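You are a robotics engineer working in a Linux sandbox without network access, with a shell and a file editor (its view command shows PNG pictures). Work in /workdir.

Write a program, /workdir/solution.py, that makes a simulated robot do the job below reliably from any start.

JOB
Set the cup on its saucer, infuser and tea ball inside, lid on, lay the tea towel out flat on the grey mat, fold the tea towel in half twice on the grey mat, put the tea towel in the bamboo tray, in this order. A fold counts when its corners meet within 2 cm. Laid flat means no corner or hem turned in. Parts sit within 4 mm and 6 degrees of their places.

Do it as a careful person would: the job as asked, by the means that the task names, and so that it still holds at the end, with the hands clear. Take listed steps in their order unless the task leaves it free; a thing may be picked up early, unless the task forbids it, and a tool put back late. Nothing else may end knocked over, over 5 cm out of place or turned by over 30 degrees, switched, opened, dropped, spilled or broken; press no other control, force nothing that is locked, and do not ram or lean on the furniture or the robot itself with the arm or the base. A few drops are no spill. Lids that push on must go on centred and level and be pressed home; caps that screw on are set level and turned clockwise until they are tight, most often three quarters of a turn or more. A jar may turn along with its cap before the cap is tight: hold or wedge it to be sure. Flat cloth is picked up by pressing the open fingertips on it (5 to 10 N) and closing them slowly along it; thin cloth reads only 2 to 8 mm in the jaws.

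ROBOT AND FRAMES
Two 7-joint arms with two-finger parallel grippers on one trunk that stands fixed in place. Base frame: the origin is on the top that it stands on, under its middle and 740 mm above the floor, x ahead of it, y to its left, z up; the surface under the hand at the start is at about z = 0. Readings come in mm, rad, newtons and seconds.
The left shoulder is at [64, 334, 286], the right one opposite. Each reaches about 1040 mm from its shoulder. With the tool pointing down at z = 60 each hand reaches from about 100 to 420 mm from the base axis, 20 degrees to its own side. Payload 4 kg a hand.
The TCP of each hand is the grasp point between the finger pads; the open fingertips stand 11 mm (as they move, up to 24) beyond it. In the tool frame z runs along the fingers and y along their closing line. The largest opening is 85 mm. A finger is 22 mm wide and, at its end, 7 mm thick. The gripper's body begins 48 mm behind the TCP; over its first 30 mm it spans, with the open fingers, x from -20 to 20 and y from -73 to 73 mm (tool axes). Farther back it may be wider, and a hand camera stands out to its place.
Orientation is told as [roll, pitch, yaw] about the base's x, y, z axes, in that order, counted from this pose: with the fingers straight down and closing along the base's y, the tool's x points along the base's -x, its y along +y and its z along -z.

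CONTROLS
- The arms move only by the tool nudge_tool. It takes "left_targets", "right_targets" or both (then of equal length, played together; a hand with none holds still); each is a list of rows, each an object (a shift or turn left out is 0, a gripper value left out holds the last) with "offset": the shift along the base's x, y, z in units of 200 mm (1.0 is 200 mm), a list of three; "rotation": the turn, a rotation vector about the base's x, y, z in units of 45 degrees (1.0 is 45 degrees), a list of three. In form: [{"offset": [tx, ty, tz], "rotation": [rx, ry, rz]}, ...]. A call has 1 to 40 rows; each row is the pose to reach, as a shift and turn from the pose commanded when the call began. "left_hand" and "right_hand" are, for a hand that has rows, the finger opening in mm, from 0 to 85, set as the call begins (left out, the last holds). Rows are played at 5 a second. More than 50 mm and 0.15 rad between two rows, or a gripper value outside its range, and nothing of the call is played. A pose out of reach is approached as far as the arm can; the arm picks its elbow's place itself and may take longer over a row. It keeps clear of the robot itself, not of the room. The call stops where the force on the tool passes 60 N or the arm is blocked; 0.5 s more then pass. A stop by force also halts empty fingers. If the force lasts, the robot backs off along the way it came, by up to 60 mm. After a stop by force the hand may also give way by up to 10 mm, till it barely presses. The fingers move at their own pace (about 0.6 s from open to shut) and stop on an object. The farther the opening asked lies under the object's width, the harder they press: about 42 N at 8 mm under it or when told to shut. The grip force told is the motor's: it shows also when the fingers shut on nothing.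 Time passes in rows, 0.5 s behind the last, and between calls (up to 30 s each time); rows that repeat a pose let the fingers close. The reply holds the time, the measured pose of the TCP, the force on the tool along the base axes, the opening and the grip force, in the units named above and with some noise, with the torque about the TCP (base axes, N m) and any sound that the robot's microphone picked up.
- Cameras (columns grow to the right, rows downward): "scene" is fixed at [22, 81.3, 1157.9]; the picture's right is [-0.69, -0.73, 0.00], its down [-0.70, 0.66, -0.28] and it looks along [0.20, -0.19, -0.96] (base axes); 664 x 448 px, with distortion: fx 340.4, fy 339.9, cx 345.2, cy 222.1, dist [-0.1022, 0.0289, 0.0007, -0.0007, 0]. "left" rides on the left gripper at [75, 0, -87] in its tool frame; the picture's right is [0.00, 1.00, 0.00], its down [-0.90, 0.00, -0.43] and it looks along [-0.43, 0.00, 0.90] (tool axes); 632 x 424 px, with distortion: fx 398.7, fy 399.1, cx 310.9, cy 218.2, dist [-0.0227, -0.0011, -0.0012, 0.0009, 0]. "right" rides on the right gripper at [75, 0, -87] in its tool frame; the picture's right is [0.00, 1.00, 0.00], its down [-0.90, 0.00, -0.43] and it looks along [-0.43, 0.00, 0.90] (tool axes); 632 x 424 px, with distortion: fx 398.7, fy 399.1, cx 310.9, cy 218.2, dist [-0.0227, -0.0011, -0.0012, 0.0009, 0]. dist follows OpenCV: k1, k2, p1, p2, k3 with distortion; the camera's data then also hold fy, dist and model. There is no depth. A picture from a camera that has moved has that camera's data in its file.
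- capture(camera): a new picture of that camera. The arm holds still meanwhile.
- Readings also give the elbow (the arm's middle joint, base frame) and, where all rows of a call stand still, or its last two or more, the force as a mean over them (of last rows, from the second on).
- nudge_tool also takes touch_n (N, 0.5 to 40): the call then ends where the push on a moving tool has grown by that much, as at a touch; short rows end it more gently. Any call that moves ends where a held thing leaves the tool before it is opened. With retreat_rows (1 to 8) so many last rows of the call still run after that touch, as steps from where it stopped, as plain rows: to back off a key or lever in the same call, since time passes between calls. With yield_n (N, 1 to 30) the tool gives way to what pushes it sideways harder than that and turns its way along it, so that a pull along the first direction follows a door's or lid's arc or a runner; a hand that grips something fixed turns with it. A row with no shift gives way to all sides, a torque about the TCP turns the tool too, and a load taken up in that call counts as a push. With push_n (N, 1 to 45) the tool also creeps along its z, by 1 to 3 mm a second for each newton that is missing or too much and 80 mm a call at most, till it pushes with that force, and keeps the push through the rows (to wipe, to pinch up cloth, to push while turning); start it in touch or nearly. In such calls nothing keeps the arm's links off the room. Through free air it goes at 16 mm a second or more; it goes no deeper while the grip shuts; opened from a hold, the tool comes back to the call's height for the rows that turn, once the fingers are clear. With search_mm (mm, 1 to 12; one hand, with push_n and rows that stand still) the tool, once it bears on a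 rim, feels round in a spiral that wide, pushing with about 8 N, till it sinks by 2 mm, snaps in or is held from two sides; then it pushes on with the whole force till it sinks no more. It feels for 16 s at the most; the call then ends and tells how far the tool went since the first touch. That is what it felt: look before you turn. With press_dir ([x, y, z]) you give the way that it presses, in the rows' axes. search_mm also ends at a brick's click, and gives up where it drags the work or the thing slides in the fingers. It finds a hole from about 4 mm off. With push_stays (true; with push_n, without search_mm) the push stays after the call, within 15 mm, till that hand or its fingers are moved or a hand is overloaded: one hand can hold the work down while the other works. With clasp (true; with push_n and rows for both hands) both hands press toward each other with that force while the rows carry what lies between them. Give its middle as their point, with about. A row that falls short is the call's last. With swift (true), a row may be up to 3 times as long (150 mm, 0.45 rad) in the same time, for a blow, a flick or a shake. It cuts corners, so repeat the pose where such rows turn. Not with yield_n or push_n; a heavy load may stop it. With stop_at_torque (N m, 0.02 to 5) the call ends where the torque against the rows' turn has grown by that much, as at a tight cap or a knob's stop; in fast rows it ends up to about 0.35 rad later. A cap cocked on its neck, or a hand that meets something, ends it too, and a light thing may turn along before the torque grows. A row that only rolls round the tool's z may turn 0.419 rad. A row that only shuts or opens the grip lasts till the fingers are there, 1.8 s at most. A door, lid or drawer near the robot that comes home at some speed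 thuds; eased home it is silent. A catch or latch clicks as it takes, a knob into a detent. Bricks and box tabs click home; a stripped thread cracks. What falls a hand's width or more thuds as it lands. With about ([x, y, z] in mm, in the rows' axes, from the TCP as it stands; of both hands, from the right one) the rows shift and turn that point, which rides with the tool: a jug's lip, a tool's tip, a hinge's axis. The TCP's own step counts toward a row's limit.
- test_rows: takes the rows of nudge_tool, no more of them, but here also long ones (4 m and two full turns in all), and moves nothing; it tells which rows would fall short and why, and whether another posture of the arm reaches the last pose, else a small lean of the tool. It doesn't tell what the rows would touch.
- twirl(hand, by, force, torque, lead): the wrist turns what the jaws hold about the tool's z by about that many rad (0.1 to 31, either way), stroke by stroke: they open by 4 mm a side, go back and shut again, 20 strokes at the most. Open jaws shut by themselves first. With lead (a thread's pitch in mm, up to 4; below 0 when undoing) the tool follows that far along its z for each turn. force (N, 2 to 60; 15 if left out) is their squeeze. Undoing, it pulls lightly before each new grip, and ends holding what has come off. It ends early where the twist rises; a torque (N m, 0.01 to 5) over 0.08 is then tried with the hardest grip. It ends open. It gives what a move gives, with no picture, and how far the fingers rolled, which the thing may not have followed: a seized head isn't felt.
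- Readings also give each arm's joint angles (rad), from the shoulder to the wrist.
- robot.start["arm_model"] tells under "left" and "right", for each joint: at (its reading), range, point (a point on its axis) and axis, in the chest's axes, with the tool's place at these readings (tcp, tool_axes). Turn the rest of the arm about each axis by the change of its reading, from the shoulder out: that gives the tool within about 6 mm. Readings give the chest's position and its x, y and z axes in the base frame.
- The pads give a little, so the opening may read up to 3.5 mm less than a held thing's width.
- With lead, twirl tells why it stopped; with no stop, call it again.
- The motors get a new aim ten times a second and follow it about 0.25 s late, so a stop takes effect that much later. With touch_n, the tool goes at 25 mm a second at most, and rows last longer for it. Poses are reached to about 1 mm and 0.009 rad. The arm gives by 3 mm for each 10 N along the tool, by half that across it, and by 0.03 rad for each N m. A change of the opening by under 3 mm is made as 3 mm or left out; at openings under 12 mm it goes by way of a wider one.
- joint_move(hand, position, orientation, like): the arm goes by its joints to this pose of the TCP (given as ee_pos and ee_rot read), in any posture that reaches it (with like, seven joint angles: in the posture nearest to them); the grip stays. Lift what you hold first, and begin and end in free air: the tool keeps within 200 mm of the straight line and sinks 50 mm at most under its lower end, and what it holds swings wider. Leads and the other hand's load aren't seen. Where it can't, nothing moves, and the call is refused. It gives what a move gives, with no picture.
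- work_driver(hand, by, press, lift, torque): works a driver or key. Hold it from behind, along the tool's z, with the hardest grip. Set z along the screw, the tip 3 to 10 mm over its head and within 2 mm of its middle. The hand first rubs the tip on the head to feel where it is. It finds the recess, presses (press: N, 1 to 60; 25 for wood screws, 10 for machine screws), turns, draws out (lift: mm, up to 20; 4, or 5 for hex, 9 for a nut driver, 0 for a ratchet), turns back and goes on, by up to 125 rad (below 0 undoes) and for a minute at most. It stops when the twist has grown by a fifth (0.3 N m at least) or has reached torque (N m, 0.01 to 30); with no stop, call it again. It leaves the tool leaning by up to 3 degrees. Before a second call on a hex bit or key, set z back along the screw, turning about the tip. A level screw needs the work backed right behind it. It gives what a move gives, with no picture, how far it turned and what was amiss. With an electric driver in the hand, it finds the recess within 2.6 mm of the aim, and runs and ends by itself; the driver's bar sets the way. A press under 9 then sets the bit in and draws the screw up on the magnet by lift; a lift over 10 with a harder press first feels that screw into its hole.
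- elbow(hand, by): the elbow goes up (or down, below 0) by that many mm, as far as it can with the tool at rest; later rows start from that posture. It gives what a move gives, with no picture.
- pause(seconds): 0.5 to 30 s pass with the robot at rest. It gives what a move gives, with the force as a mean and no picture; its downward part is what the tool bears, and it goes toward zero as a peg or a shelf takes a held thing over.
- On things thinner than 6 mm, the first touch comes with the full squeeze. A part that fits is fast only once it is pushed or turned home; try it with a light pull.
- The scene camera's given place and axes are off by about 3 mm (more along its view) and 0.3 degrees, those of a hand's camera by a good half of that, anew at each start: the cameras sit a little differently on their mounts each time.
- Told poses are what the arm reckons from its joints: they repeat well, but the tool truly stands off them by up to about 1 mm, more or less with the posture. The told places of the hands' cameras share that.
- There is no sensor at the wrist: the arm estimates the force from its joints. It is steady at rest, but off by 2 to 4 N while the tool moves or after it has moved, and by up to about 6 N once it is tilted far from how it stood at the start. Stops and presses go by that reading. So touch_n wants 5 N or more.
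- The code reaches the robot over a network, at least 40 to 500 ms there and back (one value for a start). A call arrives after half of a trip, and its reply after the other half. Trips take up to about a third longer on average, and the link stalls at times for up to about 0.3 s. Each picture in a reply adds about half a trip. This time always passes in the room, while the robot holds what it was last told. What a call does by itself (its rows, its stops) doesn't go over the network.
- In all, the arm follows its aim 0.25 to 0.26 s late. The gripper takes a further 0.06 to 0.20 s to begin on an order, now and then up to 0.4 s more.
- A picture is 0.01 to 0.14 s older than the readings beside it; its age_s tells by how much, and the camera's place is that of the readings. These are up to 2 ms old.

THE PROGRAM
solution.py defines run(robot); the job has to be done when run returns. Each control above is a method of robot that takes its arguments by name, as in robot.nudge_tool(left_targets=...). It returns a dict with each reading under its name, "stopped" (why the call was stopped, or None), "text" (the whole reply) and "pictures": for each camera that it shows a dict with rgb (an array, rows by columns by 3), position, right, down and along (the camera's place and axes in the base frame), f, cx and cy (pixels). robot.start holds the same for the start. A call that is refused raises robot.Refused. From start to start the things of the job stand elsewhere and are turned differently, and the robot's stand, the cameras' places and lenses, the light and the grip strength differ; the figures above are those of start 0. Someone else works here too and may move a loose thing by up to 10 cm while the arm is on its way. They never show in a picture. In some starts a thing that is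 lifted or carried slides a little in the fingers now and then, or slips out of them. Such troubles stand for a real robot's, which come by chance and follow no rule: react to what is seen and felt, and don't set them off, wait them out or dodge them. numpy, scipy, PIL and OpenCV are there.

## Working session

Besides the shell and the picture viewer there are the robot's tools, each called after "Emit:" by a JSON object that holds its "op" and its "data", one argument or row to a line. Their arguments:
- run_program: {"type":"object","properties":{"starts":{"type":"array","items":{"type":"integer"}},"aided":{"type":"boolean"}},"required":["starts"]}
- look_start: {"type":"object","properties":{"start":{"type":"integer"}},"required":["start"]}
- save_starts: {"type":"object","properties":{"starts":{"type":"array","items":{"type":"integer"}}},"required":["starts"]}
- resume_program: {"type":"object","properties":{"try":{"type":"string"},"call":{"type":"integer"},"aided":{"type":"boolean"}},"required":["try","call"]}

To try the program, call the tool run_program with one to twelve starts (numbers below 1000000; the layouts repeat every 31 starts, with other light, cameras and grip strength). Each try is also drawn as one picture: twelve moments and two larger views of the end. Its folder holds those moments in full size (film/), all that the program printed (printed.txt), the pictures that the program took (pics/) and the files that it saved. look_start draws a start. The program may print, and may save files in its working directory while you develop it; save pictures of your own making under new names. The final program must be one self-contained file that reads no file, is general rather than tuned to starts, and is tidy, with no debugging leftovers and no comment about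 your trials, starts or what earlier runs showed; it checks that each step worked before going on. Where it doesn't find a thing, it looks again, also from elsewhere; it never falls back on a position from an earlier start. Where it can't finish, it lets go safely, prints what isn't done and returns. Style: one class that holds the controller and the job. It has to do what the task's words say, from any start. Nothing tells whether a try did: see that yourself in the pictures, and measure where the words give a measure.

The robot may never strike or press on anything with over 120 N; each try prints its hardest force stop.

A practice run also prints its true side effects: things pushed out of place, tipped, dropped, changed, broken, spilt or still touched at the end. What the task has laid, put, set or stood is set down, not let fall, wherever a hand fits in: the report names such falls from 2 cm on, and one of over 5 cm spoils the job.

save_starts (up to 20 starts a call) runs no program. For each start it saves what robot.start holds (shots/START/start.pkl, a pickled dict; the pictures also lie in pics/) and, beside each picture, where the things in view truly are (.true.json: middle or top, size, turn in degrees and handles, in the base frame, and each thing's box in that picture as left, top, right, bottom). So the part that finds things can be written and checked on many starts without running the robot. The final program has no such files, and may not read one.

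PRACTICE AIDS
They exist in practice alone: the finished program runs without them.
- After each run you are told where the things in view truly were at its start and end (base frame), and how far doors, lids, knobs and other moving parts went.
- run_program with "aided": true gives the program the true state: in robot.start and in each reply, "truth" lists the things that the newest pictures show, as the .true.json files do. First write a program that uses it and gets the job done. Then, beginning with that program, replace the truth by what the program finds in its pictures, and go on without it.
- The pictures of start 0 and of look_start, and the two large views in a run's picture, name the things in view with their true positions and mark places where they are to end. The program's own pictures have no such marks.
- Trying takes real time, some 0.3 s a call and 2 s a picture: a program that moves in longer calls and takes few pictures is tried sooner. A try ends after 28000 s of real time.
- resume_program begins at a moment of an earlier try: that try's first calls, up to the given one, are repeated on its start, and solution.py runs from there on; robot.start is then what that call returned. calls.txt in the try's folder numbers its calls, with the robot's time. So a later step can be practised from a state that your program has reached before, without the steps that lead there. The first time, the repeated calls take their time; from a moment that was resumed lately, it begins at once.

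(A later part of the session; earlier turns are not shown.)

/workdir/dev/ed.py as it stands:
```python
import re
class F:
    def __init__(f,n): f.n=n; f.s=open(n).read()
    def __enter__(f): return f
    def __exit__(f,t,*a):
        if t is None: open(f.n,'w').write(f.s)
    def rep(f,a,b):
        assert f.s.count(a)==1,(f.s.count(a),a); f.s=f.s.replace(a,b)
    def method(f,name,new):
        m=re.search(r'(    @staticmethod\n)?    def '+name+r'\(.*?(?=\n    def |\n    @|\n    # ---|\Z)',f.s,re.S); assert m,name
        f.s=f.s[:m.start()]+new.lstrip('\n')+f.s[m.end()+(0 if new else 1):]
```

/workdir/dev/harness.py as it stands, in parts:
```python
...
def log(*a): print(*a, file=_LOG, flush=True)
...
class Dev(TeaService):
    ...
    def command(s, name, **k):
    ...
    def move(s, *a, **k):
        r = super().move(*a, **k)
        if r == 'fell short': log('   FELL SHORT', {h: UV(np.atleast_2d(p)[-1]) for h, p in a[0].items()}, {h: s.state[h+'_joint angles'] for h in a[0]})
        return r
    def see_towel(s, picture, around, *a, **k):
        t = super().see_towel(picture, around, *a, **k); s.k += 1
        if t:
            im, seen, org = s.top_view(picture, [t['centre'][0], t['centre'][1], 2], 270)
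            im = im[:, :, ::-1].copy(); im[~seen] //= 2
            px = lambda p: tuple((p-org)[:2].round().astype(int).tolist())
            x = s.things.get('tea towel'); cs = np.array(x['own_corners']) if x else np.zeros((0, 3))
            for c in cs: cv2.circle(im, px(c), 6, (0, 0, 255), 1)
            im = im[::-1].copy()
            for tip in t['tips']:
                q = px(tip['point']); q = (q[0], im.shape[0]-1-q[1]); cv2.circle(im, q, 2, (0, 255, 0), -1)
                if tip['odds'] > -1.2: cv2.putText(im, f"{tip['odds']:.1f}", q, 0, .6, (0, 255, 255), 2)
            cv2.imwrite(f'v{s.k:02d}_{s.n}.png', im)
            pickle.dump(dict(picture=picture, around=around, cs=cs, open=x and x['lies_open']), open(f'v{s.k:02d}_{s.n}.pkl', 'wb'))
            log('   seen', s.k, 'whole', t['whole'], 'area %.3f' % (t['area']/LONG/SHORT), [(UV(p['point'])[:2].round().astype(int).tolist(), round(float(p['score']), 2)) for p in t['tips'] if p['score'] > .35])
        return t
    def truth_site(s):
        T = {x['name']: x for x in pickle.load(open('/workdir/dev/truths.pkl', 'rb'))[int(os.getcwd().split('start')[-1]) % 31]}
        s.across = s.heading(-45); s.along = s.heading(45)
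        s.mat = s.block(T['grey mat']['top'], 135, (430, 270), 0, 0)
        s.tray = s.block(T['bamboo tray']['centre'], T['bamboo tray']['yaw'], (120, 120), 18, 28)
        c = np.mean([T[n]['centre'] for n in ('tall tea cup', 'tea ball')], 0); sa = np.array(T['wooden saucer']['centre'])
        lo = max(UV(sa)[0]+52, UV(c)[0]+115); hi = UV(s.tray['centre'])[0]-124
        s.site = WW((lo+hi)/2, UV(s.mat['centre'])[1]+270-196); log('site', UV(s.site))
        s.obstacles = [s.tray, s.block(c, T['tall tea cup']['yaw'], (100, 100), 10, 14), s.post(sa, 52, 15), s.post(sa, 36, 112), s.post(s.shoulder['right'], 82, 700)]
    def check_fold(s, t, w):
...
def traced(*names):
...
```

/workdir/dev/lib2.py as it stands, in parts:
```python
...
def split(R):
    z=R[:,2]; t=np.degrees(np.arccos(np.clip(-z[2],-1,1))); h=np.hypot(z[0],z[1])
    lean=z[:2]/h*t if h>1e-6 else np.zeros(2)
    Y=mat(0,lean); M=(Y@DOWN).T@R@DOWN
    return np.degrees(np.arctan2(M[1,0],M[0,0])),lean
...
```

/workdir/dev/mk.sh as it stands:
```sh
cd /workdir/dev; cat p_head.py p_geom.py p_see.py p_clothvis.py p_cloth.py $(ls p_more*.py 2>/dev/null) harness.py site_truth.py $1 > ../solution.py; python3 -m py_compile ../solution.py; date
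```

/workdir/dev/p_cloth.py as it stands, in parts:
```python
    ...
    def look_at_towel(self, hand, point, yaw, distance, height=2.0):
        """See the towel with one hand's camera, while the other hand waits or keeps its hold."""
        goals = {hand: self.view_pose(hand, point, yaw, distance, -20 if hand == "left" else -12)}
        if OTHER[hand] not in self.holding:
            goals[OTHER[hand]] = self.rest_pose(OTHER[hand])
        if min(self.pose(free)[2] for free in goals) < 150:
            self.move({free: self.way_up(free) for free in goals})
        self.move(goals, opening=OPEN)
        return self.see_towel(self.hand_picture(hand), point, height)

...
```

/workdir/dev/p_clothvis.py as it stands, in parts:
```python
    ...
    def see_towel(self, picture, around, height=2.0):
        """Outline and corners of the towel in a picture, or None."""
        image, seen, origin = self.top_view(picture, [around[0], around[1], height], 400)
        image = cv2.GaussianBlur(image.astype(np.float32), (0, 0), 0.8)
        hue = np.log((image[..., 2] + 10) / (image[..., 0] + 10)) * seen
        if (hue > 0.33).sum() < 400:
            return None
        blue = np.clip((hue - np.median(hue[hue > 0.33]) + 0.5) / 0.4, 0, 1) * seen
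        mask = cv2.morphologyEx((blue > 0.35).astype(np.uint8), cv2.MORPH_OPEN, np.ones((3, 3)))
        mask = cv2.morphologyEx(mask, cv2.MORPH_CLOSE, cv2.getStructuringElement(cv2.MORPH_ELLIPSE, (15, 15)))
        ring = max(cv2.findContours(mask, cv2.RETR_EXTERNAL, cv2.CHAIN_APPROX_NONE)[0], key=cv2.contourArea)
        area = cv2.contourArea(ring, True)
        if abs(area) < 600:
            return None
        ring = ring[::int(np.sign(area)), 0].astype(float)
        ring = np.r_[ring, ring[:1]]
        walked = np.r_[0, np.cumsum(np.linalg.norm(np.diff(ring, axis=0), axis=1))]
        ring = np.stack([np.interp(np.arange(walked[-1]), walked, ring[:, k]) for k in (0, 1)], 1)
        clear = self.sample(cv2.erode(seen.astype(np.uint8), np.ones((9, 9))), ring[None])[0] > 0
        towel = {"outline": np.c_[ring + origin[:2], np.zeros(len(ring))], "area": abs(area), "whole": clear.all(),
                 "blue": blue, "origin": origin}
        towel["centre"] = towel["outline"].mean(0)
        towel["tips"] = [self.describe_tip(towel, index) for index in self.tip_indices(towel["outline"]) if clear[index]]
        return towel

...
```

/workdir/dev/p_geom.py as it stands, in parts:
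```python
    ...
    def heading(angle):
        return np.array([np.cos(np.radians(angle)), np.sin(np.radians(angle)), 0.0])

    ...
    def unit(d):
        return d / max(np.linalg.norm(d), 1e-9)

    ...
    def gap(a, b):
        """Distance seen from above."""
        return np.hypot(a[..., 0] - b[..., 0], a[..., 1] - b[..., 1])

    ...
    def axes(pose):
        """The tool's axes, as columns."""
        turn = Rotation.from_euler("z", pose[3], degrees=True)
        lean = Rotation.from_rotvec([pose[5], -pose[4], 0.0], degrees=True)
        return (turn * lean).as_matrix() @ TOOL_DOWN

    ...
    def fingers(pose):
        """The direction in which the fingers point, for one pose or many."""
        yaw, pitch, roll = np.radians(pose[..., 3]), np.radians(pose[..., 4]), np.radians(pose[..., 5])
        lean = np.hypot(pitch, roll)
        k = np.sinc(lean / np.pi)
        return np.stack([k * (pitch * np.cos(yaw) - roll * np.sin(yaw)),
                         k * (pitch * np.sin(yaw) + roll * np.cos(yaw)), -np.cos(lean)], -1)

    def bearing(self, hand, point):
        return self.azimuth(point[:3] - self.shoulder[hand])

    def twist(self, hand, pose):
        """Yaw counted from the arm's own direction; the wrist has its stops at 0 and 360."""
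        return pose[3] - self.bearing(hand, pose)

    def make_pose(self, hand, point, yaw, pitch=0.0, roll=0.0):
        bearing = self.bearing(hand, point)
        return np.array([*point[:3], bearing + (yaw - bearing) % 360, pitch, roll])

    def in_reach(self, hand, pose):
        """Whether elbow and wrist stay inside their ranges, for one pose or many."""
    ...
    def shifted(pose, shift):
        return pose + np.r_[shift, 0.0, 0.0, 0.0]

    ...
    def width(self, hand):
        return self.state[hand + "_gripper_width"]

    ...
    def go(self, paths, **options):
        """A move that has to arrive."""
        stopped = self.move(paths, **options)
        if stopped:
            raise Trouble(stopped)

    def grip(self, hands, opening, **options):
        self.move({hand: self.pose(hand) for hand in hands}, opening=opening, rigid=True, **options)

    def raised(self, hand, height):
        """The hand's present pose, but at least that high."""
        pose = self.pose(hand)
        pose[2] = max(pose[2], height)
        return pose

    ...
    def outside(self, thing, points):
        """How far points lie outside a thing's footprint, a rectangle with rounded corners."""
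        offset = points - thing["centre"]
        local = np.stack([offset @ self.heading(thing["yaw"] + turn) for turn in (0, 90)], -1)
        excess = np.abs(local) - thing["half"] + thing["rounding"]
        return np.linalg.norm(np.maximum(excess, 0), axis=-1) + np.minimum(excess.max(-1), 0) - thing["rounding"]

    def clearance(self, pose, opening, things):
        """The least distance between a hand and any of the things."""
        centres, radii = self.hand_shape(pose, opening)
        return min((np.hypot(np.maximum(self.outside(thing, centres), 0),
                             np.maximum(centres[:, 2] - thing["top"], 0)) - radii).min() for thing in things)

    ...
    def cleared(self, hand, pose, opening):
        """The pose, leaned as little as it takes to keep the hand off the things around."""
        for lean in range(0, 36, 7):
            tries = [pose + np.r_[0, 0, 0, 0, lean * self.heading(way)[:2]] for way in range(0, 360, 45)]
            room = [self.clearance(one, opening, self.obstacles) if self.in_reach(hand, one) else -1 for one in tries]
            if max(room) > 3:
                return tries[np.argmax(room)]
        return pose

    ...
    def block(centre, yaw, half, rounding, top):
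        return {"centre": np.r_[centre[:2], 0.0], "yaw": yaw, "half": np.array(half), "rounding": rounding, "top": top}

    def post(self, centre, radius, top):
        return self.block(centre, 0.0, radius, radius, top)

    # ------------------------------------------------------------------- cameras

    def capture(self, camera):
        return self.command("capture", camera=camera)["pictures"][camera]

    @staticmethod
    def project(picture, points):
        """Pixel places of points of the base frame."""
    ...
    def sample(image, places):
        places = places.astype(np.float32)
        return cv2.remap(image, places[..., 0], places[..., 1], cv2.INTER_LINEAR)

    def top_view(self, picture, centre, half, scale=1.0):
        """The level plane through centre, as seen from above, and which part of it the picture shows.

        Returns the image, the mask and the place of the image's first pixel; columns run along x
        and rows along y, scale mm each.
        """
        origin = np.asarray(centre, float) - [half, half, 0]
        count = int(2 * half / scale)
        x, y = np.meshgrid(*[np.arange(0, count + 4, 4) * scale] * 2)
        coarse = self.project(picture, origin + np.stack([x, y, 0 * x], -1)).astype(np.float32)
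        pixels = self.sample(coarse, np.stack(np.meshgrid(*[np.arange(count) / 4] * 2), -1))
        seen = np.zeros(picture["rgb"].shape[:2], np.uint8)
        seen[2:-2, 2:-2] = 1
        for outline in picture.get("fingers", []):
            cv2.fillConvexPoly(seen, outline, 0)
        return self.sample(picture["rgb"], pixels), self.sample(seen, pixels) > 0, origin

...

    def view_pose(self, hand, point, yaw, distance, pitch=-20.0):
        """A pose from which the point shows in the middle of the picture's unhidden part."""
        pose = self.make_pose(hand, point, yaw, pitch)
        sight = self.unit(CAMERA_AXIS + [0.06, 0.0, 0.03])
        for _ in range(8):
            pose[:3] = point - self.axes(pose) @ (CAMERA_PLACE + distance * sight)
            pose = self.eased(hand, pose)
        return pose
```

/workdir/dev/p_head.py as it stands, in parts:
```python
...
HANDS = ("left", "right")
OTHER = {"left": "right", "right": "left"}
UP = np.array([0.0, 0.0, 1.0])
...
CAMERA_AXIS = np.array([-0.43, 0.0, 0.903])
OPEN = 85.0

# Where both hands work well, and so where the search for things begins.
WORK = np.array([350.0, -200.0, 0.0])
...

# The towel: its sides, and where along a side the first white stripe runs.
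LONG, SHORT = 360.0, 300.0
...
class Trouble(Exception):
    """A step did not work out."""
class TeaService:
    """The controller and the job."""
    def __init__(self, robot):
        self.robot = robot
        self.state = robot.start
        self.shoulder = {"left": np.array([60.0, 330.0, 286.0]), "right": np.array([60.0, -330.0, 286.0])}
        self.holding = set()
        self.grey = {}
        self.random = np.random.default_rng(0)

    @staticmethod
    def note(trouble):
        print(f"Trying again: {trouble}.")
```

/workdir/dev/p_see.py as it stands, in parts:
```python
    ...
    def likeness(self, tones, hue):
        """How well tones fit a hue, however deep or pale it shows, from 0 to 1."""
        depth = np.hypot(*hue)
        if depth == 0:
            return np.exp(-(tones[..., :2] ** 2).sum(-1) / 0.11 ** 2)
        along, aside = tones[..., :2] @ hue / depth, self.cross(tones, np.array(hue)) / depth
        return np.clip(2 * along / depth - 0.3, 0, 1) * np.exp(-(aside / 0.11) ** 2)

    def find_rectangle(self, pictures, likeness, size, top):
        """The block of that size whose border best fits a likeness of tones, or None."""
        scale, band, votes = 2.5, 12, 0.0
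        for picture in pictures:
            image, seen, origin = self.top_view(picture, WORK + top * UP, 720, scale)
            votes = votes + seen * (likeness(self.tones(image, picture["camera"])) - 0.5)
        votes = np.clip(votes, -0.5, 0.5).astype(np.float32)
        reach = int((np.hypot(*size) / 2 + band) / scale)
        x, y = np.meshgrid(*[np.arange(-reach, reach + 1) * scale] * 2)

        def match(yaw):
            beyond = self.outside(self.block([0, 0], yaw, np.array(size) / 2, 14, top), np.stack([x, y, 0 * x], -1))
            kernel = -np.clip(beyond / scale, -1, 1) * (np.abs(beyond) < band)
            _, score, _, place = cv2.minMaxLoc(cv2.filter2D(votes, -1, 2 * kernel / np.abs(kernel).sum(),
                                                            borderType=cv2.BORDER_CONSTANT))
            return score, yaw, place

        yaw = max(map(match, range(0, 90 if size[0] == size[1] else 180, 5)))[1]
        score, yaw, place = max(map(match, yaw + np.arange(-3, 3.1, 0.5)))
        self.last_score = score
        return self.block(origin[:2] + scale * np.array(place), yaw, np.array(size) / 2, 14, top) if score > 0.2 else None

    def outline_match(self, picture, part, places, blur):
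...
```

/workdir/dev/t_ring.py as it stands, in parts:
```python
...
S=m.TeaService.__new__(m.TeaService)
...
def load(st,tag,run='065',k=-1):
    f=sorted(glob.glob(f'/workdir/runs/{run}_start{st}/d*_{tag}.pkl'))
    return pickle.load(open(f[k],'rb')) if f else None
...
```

```bash
cd /workdir/dev; python3 - <<'E'
from ed import F
import re
with F('p_head.py') as f:
    a=f.s.index('# Where both hands work well'); b=f.s.index('# The towel: its sides')
    f.s=f.s[:a]+'''REST = {"left": np.array([430.0, 225.0, 240.0]), "right": np.array([490.0, -535.0, 300.0])}

# Where both hands reach well, and the views that cover the table round it: hand, point, yaw, distance.
WORK = np.array([350.0, -200.0, 0.0])
VIEWS = (("left", (350, -200, 0), 135, 570), ("right", (545, -430, 0), 180, 530), ("left", (140, 30, 20), 165, 440))

# A hue is log(R/G), log(B/G) against the mat's grey.
GREY, BAMBOO = (0.0, 0.0), (0.12, -0.39)

# The tea set; heights count from each part's foot. An edge is a ring (radius, height, rounding), with
# the rounding negative where it faces inward. "grip" is how high the fingertips go and what width they
# meet; "seat" is what the part goes on, how high its foot then is, and how much higher is a miss.
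PARTS = {
    "saucer": {"radius": 52, "height": 15, "hue": (0.33, -0.08), "bright": 0, "edges": [(50.8, 12.0, 1.0)]},
    "cup": {"radius": 30, "height": 70, "hue": (-0.15, -0.04), "bright": 1,
            "edges": [(27.7, 68.7, 2.1), (26.5, 69.3, -0.5), (19.5, 19.3, 10.0)],
            "grip": (36, 60), "seat": ("saucer", 5, 2.5)},
    "infuser": {"radius": 30, "height": 49, "hue": GREY, "bright": 1,
                "edges": [(28.5, 48.3, 1.0), (22.7, 48.4, -1.0), (19.4, 2.5, 4.0)],
                "grip": (35, 58), "seat": ("cup", 32, 4)},
    "ball": {"radius": 13, "height": 24, "hue": (-0.05, -0.32), "bright": 0, "edges": [(0.0, 12.3, 12.6)],
             "grip": (7, 24), "seat": ("infuser", 5, None)},
    "lid": {"radius": 30, "height": 30, "hue": (-0.14, -0.02), "bright": 1, "edges": [(27.8, 9.0, 2.2)],
            "grip": (16, 16), "seat": ("infuser", 42, 4)},
}

'''+f.s[b:]
    f.rep('OPEN = 85.0\n\nREST','OPEN = 85.0\nREST')
    f.rep("        self.grey = {}\n","""        self.grey = {}
        self.fixtures = [self.post([0, 0], 50, 160), self.post([0, 0], 25, 1000), self.post(self.shoulder["right"], 82, 700)]
        self.feet, self.stacked = {}, []
        self.mat = self.tea_tray = self.tray = self.site = self.across = self.along = None
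""")
with F('p_geom.py') as f:
    f.rep('''        return self.command("capture", camera=camera)["pictures"][camera]
''','''        """A new picture, with a mask of what it shows of the room: all but the fingers."""
        picture = dict(self.command("capture", camera=camera)["pictures"][camera])
        picture["seen"] = np.pad(np.ones(np.array(picture["rgb"].shape[:2]) - 4, np.float32), 2)
        if camera in HANDS:
            pose, inner = self.pose(camera), self.width(camera) / 2 - 1
            tips = -13 * (self.width(camera) / OPEN) ** 3 + 2
            finger = np.array([[x, y, z] for x in (-13, 13)
                               for y, z in ((inner, tips), (inner + 11, tips), (inner, -65), (inner + 55, -65))])
            for side in (1, -1):
                outline = self.project(picture, pose[:3] + (finger * [1, side, 1]) @ self.axes(pose).T)
                cv2.fillConvexPoly(picture["seen"], cv2.convexHull(outline.astype(np.int32)), 0)
        red, green, blue = cv2.split(np.log(cv2.GaussianBlur(picture["rgb"].astype(np.float32), (0, 0), 0.7) + 8))
        picture["tones"] = cv2.merge([red - green, blue - green, green])
        if camera not in self.grey:
            tones, seen, _ = self.top_view(picture, "tones", WORK, 180, 3)
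            self.grey[camera] = np.median(tones[seen], 0)
        picture["tones"] -= self.grey[camera]
        return picture
''')
    f.method('hand_picture','')
    f.rep('def top_view(self, picture, centre','def top_view(self, picture, layer, centre')
    f.rep('''        seen = np.zeros(picture["rgb"].shape[:2], np.uint8)
        seen[2:-2, 2:-2] = 1
        for outline in picture.get("fingers", []):
            cv2.fillConvexPoly(seen, outline, 0)
        return self.sample(picture["rgb"], pixels), self.sample(seen, pixels) > 0, origin''','''        return self.sample(picture[layer], pixels), self.sample(picture["seen"], pixels) > 0.5, origin''')
    f.rep("self.clearance(one, opening, self.obstacles)","self.clearance(one, opening, self.obstacles())")
    f.rep('''    # ------------------------------------------------------------------- cameras
''','''    def obstacles(self, but=None):
        """What the hands have to keep off, as far as it has been seen."""
        parts = [self.post(foot, PARTS[name]["radius"], foot[2] + PARTS[name]["height"])
                 for name, foot in self.feet.items() if name != but]
        return self.fixtures + parts + [tray for tray in (self.tea_tray, self.tray) if tray]

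    def rest_pose(self, hand):
        """Where a hand waits, out of the other's way and sight."""
        return self.make_pose(hand, REST[hand], self.bearing(hand, REST[hand]) + 180)

    def way_up(self, hand):
        """A pose above the hand's present one; the left hand also draws away from the right arm's base."""
        away = self.pose(hand)[:3] - self.shoulder["right"]
        room = max(0, 220 - np.hypot(*away[:2])) if hand == "left" else 0
        return self.shifted(self.raised(hand, 160), room * self.unit(away * [1, 1, 0]))

    def retire(self, hand):
        return [self.way_up(hand), self.rest_pose(hand)]

    # ------------------------------------------------------------------- cameras
''')
    f.s+='''
    def look(self, hand, point, yaw, distance):
        """A picture of the point from one hand, while the other hand waits or keeps its hold."""
        goals = {hand: self.view_pose(hand, np.asarray(point, float), yaw, distance, -20 if yaw < 150 else -12)}
        if OTHER[hand] not in self.holding:
            goals[OTHER[hand]] = self.rest_pose(OTHER[hand])
        if min(self.pose(free)[2] for free in goals) < 150:
            self.move({free: self.way_up(free) for free in goals})
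        self.move(goals, opening=OPEN)
        return self.capture(hand)
'''
E
grep -n "look_at_towel\|hand_picture\|self.obstacles\|top_view" p_cloth.py p_clothvis.py harness.py | cut -c1-170
```

```text
p_cloth.py:22:    def look_at_towel(self, hand, point, yaw, distance, height=2.0):
p_cloth.py:30:        return self.see_towel(self.hand_picture(hand), point, height)
p_cloth.py:34:        towel = self.look_at_towel("left", point, self.azimuth(self.across) + 180, distance, height)
p_cloth.py:44:            towel = self.look_at_towel("right", around, yaw, 530, height) or towel
p_cloth.py:64:                        and self.clearance(pose, opening, self.obstacles) > 1):
p_cloth.py:83:        room = self.clearance(np.r_[points[-1], yaw, 0, 0], PINCH, self.obstacles)
p_cloth.py:266:        towel = self.look_at_towel(hand, *view)
p_cloth.py:406:        stack = self.look_at_towel("right", self.tray["centre"], self.azimuth(way) + 90, 350, 14)
p_clothvis.py:6:        image, seen, origin = self.top_view(picture, [around[0], around[1], height], 400)
harness.py:36:            im, seen, org = s.top_view(picture, [t['centre'][0], t['centre'][1], 2], 270)
```

```bash
cd /workdir/dev; python3 - <<'E'
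from ed import F
with F('p_head.py') as f:
    f.rep('''hand, point, yaw, distance.''','''hand, point, yaw, distance, pitch.''')
    f.rep('''VIEWS = (("left", (350, -200, 0), 135, 570), ("right", (545, -430, 0), 180, 530), ("left", (140, 30, 20), 165, 440))''',
'''VIEWS = (("left", (350, -200, 0), 135, 570, -20), ("right", (545, -430, 0), 180, 530, -12),
         ("left", (140, 30, 20), 165, 440, -12))
ELSEWHERE = np.array([[0, 0, 0], [70, 60, 0], [40, -90, 0]])''')
with F('p_geom.py') as f:
    f.rep('def look(self, hand, point, yaw, distance):','def look(self, hand, point, yaw, distance, pitch=-12):')
    f.rep('self.view_pose(hand, np.asarray(point, float), yaw, distance, -20 if yaw < 150 else -12)','self.view_pose(hand, point, yaw, distance, pitch)')
    f.rep('distance, pitch=-20.0):','distance, pitch):')
    f.rep('''        picture["tones"] -= self.grey[camera]
''','''        picture["grey"] = self.grey[camera]
        picture["tones"] -= picture["grey"]
''')
with F('p_clothvis.py') as f:
    f.rep('self.top_view(picture, [around[0]','self.top_view(picture, "rgb", [around[0]')
    f.rep('''        hue = np.log((image[..., 2] + 10) / (image[..., 0] + 10)) * seen
        if (hue > 0.33).sum() < 400:''','''        hue = (np.log((image[..., 2] + 10) / (image[..., 0] + 10)) - picture["grey"] @ [-1, 1, 0]) * seen
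        if (hue > 0.5).sum() < 400:''')
    f.rep('hue[hue > 0.33]','hue[hue > 0.5]')
with F('p_cloth.py') as f:
    for n in('rest_pose','way_up','retire'): f.method(n,'')
    f.method('look_at_towel','''
    def look_at_towel(self, hand, point, yaw, distance, height=2.0):
        return self.see_towel(self.look(hand, point, yaw, distance, -20 if hand == "left" else -12), point, height)
''')
    f.s=f.s.replace('self.obstacles)','self.obstacles())')
with F('p_see.py') as f:
    f.method('tones','')
    f.rep('''            image, seen, origin = self.top_view(picture, WORK + top * UP, 720, scale)
            votes = votes + seen * (likeness(self.tones(image, picture["camera"])) - 0.5)''','''            tones, seen, origin = self.top_view(picture, "tones", WORK + top * UP, 720, scale)
            votes = votes + seen * (likeness(tones) - 0.5)''')
    f.rep('        self.last_score = score\n','')
    f.rep('''        return self.block(origin[:2] + scale * np.array(place), yaw, np.array(size) / 2, 14, top) if score > 0.2 else None
''','''        return self.block(origin[:2] + scale * np.array(place), yaw, np.array(size) / 2, 14, top) if score > 0.3 else None

    def find_tray(self, pictures):
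        return self.find_rectangle(pictures, lambda tones: self.likeness(tones, BAMBOO), (240, 240), 28)
''')
    f.s+='''
    def spot_part(self, picture, name, near, reach, least):
        """The foot of a standing part, if it shows at least that well. A stacked part keeps its height."""
        foot, _, match = self.see_part(picture, name, near, reach)
        if match < least:
            return None
        floor = near[2] if name in self.stacked else 4.0 * (self.outside(self.tea_tray, foot) < 0)
        ray = foot + PARTS[name]["edges"][0][1] * UP - picture["position"]
        return foot + ray * (floor - foot[2]) / ray[2]

    # ---------------------------------------------------------- finding the things

    def survey_table(self):
        """Look over the table, from other places if need be, for the mat and the two trays."""
        pictures = []
        for shift in ELSEWHERE:
            pictures += [self.look(hand, point + shift, *view) for hand, point, *view in VIEWS]
            self.mat = self.find_rectangle(pictures, lambda tones: self.likeness(tones, GREY), (860, 540), 0)
            self.tea_tray = self.find_rectangle(pictures, lambda tones: np.clip(-0.6 - 2 * tones[..., 2], 0, 1), (200, 200), 14)
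            self.tray = self.find_tray(pictures)
            if self.mat and self.tea_tray and self.tray:
                return
        raise Trouble("the mat and the trays are not all to be seen")

    def find_parts(self):
        """Find the saucer and the parts that are not on it yet, looking round the tea tray for as long as one is missing."""
        missing = [name for name in PARTS if name not in self.stacked]
        for shift in (*ELSEWHERE, [200, -200, 0]):
            middle = self.tea_tray["centre"] + [-40, -70, 0] + shift
            picture = self.look("left", middle, 165, 440)
            for name in missing[:]:
                least = 0.2 if name == "saucer" else 0.4
                foot = self.spot_part(picture, name, middle + 4 * UP, 270, least)
                if foot is not None:
                    self.note_place(name, foot)
                    missing.remove(name)
            if not missing:
                return
        raise Trouble(f"the {missing[0]} is not to be seen standing")

    def note_place(self, name, foot):
        """Keep where a part stands; the saucer and what is stacked on it stand together."""
        stack = ["saucer", *self.stacked]
        self.feet[name] = foot
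        for other in stack if name in stack else []:
            self.feet[other] = np.r_[foot[:2], self.feet[other][2]]
'''
with F('harness.py') as f:
    f.rep('s.top_view(picture, [','s.top_view(picture, "rgb", [')
    f.rep("s.obstacles = [s.tray, s.block(c, T['tall tea cup']['yaw'], (100, 100), 10, 14), s.post(sa, 52, 15), s.post(sa, 36, 112), s.post(s.shoulder['right'], 82, 700)]","s.tea_tray = s.block(c, T['tall tea cup']['yaw'], (100, 100), 10, 14); s.feet = {'saucer': sa*[1,1,0], 'lid': np.r_[sa[:2], 79]}\n        import json; s.grey = s.grey or {}")
    f.rep("pickle.dump(dict(picture=picture,","pickle.dump(dict(picture={k: v for k, v in picture.items() if k != 'tones'},")
E
cat > p_tea.py <<'E'

    # ------------------------------------------------------------------ the tea set

    def grasp_pose(self, name):
        """The left hand's pose on a part, as upright as reach allows and clear of all else there and at the saucer."""
        part, others, choices = PARTS[name], self.obstacles(name), []
        height, width = part["grip"]
        for yaw, pitch in product(range(120, 226, 15), range(10, 31, 2)):
            lift = (height + 11 * np.sin(np.radians(pitch))) * UP
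            poses = [self.make_pose("left", foot + lift, yaw, pitch) for foot in (self.feet[name], self.seat(name))]
            room = min(self.clearance(poses[0], width + 20, [thing for thing in others if thing is not self.tea_tray]),
                       self.clearance(poses[1], width + 20, self.fixtures), 12)
            if all(self.in_reach("left", pose) and self.twist("left", pose) < 320 for pose in poses):
                choices.append((pitch + abs(yaw - 165) / 10 - 2 * room, poses[0]))
        if not choices:
            raise Trouble(f"the {name} is out of reach")
        return min(choices, key=lambda choice: choice[0])[1]

    def seat(self, name):
        """Where a part's foot belongs."""
        base, height, _ = PARTS[name]["seat"]
        return self.feet[base] + height * UP

    def way_over(self, goal, name, hang):
        """Waypoints that keep the left hand, and a part whose foot hangs that far under it, low but clear."""
        start, others = self.pose("left"), self.obstacles(name)
        path = np.linspace(start, goal, 3 + int(self.gap(start, goal) / 25))
        berth = min(150, *np.hypot(*path[[0, -1], :2].T))
        path[:, :2] *= np.maximum(berth / np.hypot(*path[:, :2].T), 1)[:, None]
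        for pose in path:
            under = [thing["top"] for thing in others[len(self.fixtures):]
                     if self.outside(thing, pose[:3]) < PARTS[name]["radius"] + 55]
            pose[2] = max(under, default=0) + hang + 12
        path[-1] = goal
        path[:-1, 2] = np.maximum(path[:-1, 2], path[1:, 2])
        return [self.raised("left", path[0, 2]), *path[1:]]

    def pick_up(self, name):
        """Grip a part, after a last look from just above it. Returns its foot's place from the fingertips."""
        part = PARTS[name]
        height, width = part["grip"]
        for _ in range(4):
            grasp, expected = self.grasp_pose(name), self.feet[name]
            hover = self.shifted(grasp, (part["height"] + 28 - height) * UP)
            travel = max(145, hover[2]) * UP
            self.go({"left": [self.raised("left", travel[2]), self.shifted(hover, travel - hover[2] * UP), hover]},
                    opening=width + 20)
            foot = self.spot_part(self.capture("left"), name, expected, 30, 0.25)
            if foot is None:
                self.find_parts()
                continue
            self.feet[name] = foot
            if self.gap(foot, expected) > 10:
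                continue
            grasp, hover = (self.shifted(pose, foot - expected) for pose in (grasp, hover))
            self.go({"left": self.shifted(hover, -15 * UP)}, rigid=True)
            self.move({"left": grasp}, step=8, rigid=True, touch_n=6)
            if self.pose("left")[2] < grasp[2] + 3:
                self.grip(["left"], 0, hold=1)
                if abs(self.width("left") - width) < 4.5:
                    self.holding.add("left")
                    return foot - self.pose("left")[:3]
            self.release(name)
        raise Trouble(f"the {name} cannot be gripped")

    def release(self, name):
        self.grip(["left"], PARTS[name]["grip"][1] + 18)
        self.holding.discard("left")
        self.move({"left": self.shifted(self.pose("left"), 45 * UP)})

    def line_up(self, name, offset):
        """See the held part and its base in one picture; returns the hand's pose that seats it, and the new offset."""
        base, height, _ = PARTS[name]["seat"]
        if abs(self.width("left") - PARTS[name]["grip"][1]) > 5:
            raise Trouble(f"the {name} slipped out")
        picture, pose = self.capture("left"), self.pose("left")
        target, _, match = self.see_part(picture, base, self.feet[base], 25)
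        if match < 0.1:
            raise Trouble(f"the {base} is not where it was")
        foot, tilt, match = self.see_part(picture, name, pose[:3] + offset, 10, name in ("cup", "infuser"))
        if match < 0.12:
            raise Trouble(f"the {name} sits badly in the fingers")
        self.note_place(base, np.r_[target[:2], self.feet[base][2]])
        offset = Rotation.from_rotvec(-tilt * picture["right"], degrees=True).apply(foot - pose[:3])
        return np.r_[target + height * UP - offset, pose[3], pose[4] + tilt, pose[5]], offset

    def set_down(self, name, offset):
        """Carry the held part over its base and lower it until it is felt to sit; after a miss, aim beside."""
        base, height, slack = PARTS[name]["seat"]
        rise = PARTS[base]["height"] - height
        seated = np.r_[self.seat(name) - offset, self.pose("left")[3:]]
        self.go({"left": self.way_over(self.shifted(seated, (rise + 26) * UP), name, -offset[2])}, step=28, rigid=True)
        for attempt in range(8):
            seated, offset = self.line_up(name, offset)
            aim = self.shifted(seated, min(attempt // 2, 1.5) * self.heading(137.5 * attempt))
            self.go({"left": [self.shifted(aim, (rise + above) * UP) for above in (20, 7)]}, step=15, rigid=True)
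            if slack is None:
                # The fingers do not fit into the infuser: they stop at its rim.
                self.move({"left": self.shifted(aim, (rise - PARTS[name]["grip"][0]) * UP)}, step=4, rigid=True, touch_n=5)
                return self.release(name)
            self.move({"left": self.shifted(aim, -5 * UP)}, step=4, rigid=True, touch_n=5)
            if self.pose("left")[2] < seated[2] + slack:
                return self.release(name)
            self.go({"left": self.shifted(self.pose("left"), (seated[2] + rise + 26 - self.pose("left")[2]) * UP)},
                    step=10, rigid=True)
        raise Trouble(f"the {name} does not go onto the {base}")

    def put_back(self, name, offset):
        """Stand a part that is still in the fingers where it was picked up."""
        if self.width("left") > PARTS[name]["grip"][1] - 8:
            back = np.r_[self.feet[name] - offset, self.pose("left")[3:]]
            self.move({"left": self.way_over(self.shifted(back, 20 * UP), name, -offset[2])}, step=28)
            self.move({"left": self.shifted(back, -6 * UP)}, step=4, touch_n=5)
        self.release(name)

    def sits_right(self, name):
        """Look from above whether a part is in its place."""
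        seat = self.seat(name)
        picture = self.look("left", seat * [1, 1, 0] + 70 * UP, 165, 240)
        saucer = self.spot_part(picture, "saucer", self.feet["saucer"], 110, 0.15)
        if saucer is None:
            return False
        self.note_place("saucer", saucer)
        foot, _, match = self.see_part(picture, name, self.seat(name), 12)
        play = 15 if name == "ball" else 5
        return match > 0.25 and self.gap(foot, saucer) < play and abs(foot[2] - seat[2]) < play + 4

    def add_part(self, name):
        """Put a part of the tea set in its place, in a few tries."""
        for _ in range(4):
            offset = self.pick_up(name)
            try:
                self.set_down(name, offset)
                if self.sits_right(name):
                    self.feet[name] = self.seat(name)
                    self.stacked.append(name)
                    return
                self.note(f"the {name} is not in its place")
            except Trouble as trouble:
                self.note(trouble)
                self.put_back(name, offset)
            self.find_parts()
        raise Trouble(f"the {name} cannot be put in its place")
E
sed -i 's/p_see.py p_clothvis.py/p_see.py p_tea.py p_clothvis.py/' mk.sh
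cat > y3.py <<'E'
N={'saucer':'wooden saucer','cup':'tall tea cup','infuser':'tea infuser','ball':'tea ball','lid':'tea cup lid'}
def see_part(s,picture,name,near,reach,loose=False):
    r=TeaService.see_part(s,picture,name,near,reach,loose); x=s.things.get(N[name])
    log('   see',name,reach,'at',r[0],'tilt %.1f match %.2f'%r[1:],'err',x and r[0]-np.r_[x['centre'][:2],x['centre'][2]-PARTS[name]['height']/2],x and x['tilt'])
    return r
Dev.see_part=see_part
def note(s,t): log('!! trouble',t); print('retry:',t)
Dev.note=note
traced('find_parts','pick_up','set_down','put_back','sits_right','line_up')
def experiment(s):
    s.survey_table(); s.find_parts()
    for n in ('cup','infuser','ball','lid'): s.add_part(n)
    s.go({'left':s.retire('left')}); print('DONE')
E
bash mk.sh y3.py; cat > t_sign.py <<'E'
import sys; sys.path.insert(0,'/workdir/dev')
from t_ring import *
from scipy.spatial.transform import Rotation as R
D=load(2,'place_cup'); p=D['p']; pose=D['pose']
A=S.axes(pose); B=S.axes(pose+[0,0,0,0,3,0])
print(R.from_matrix(B@A.T).as_rotvec(degrees=True)@p['right'])
E
python3 t_sign.py
```

```text
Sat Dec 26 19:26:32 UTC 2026
-2.9999302192480464
```

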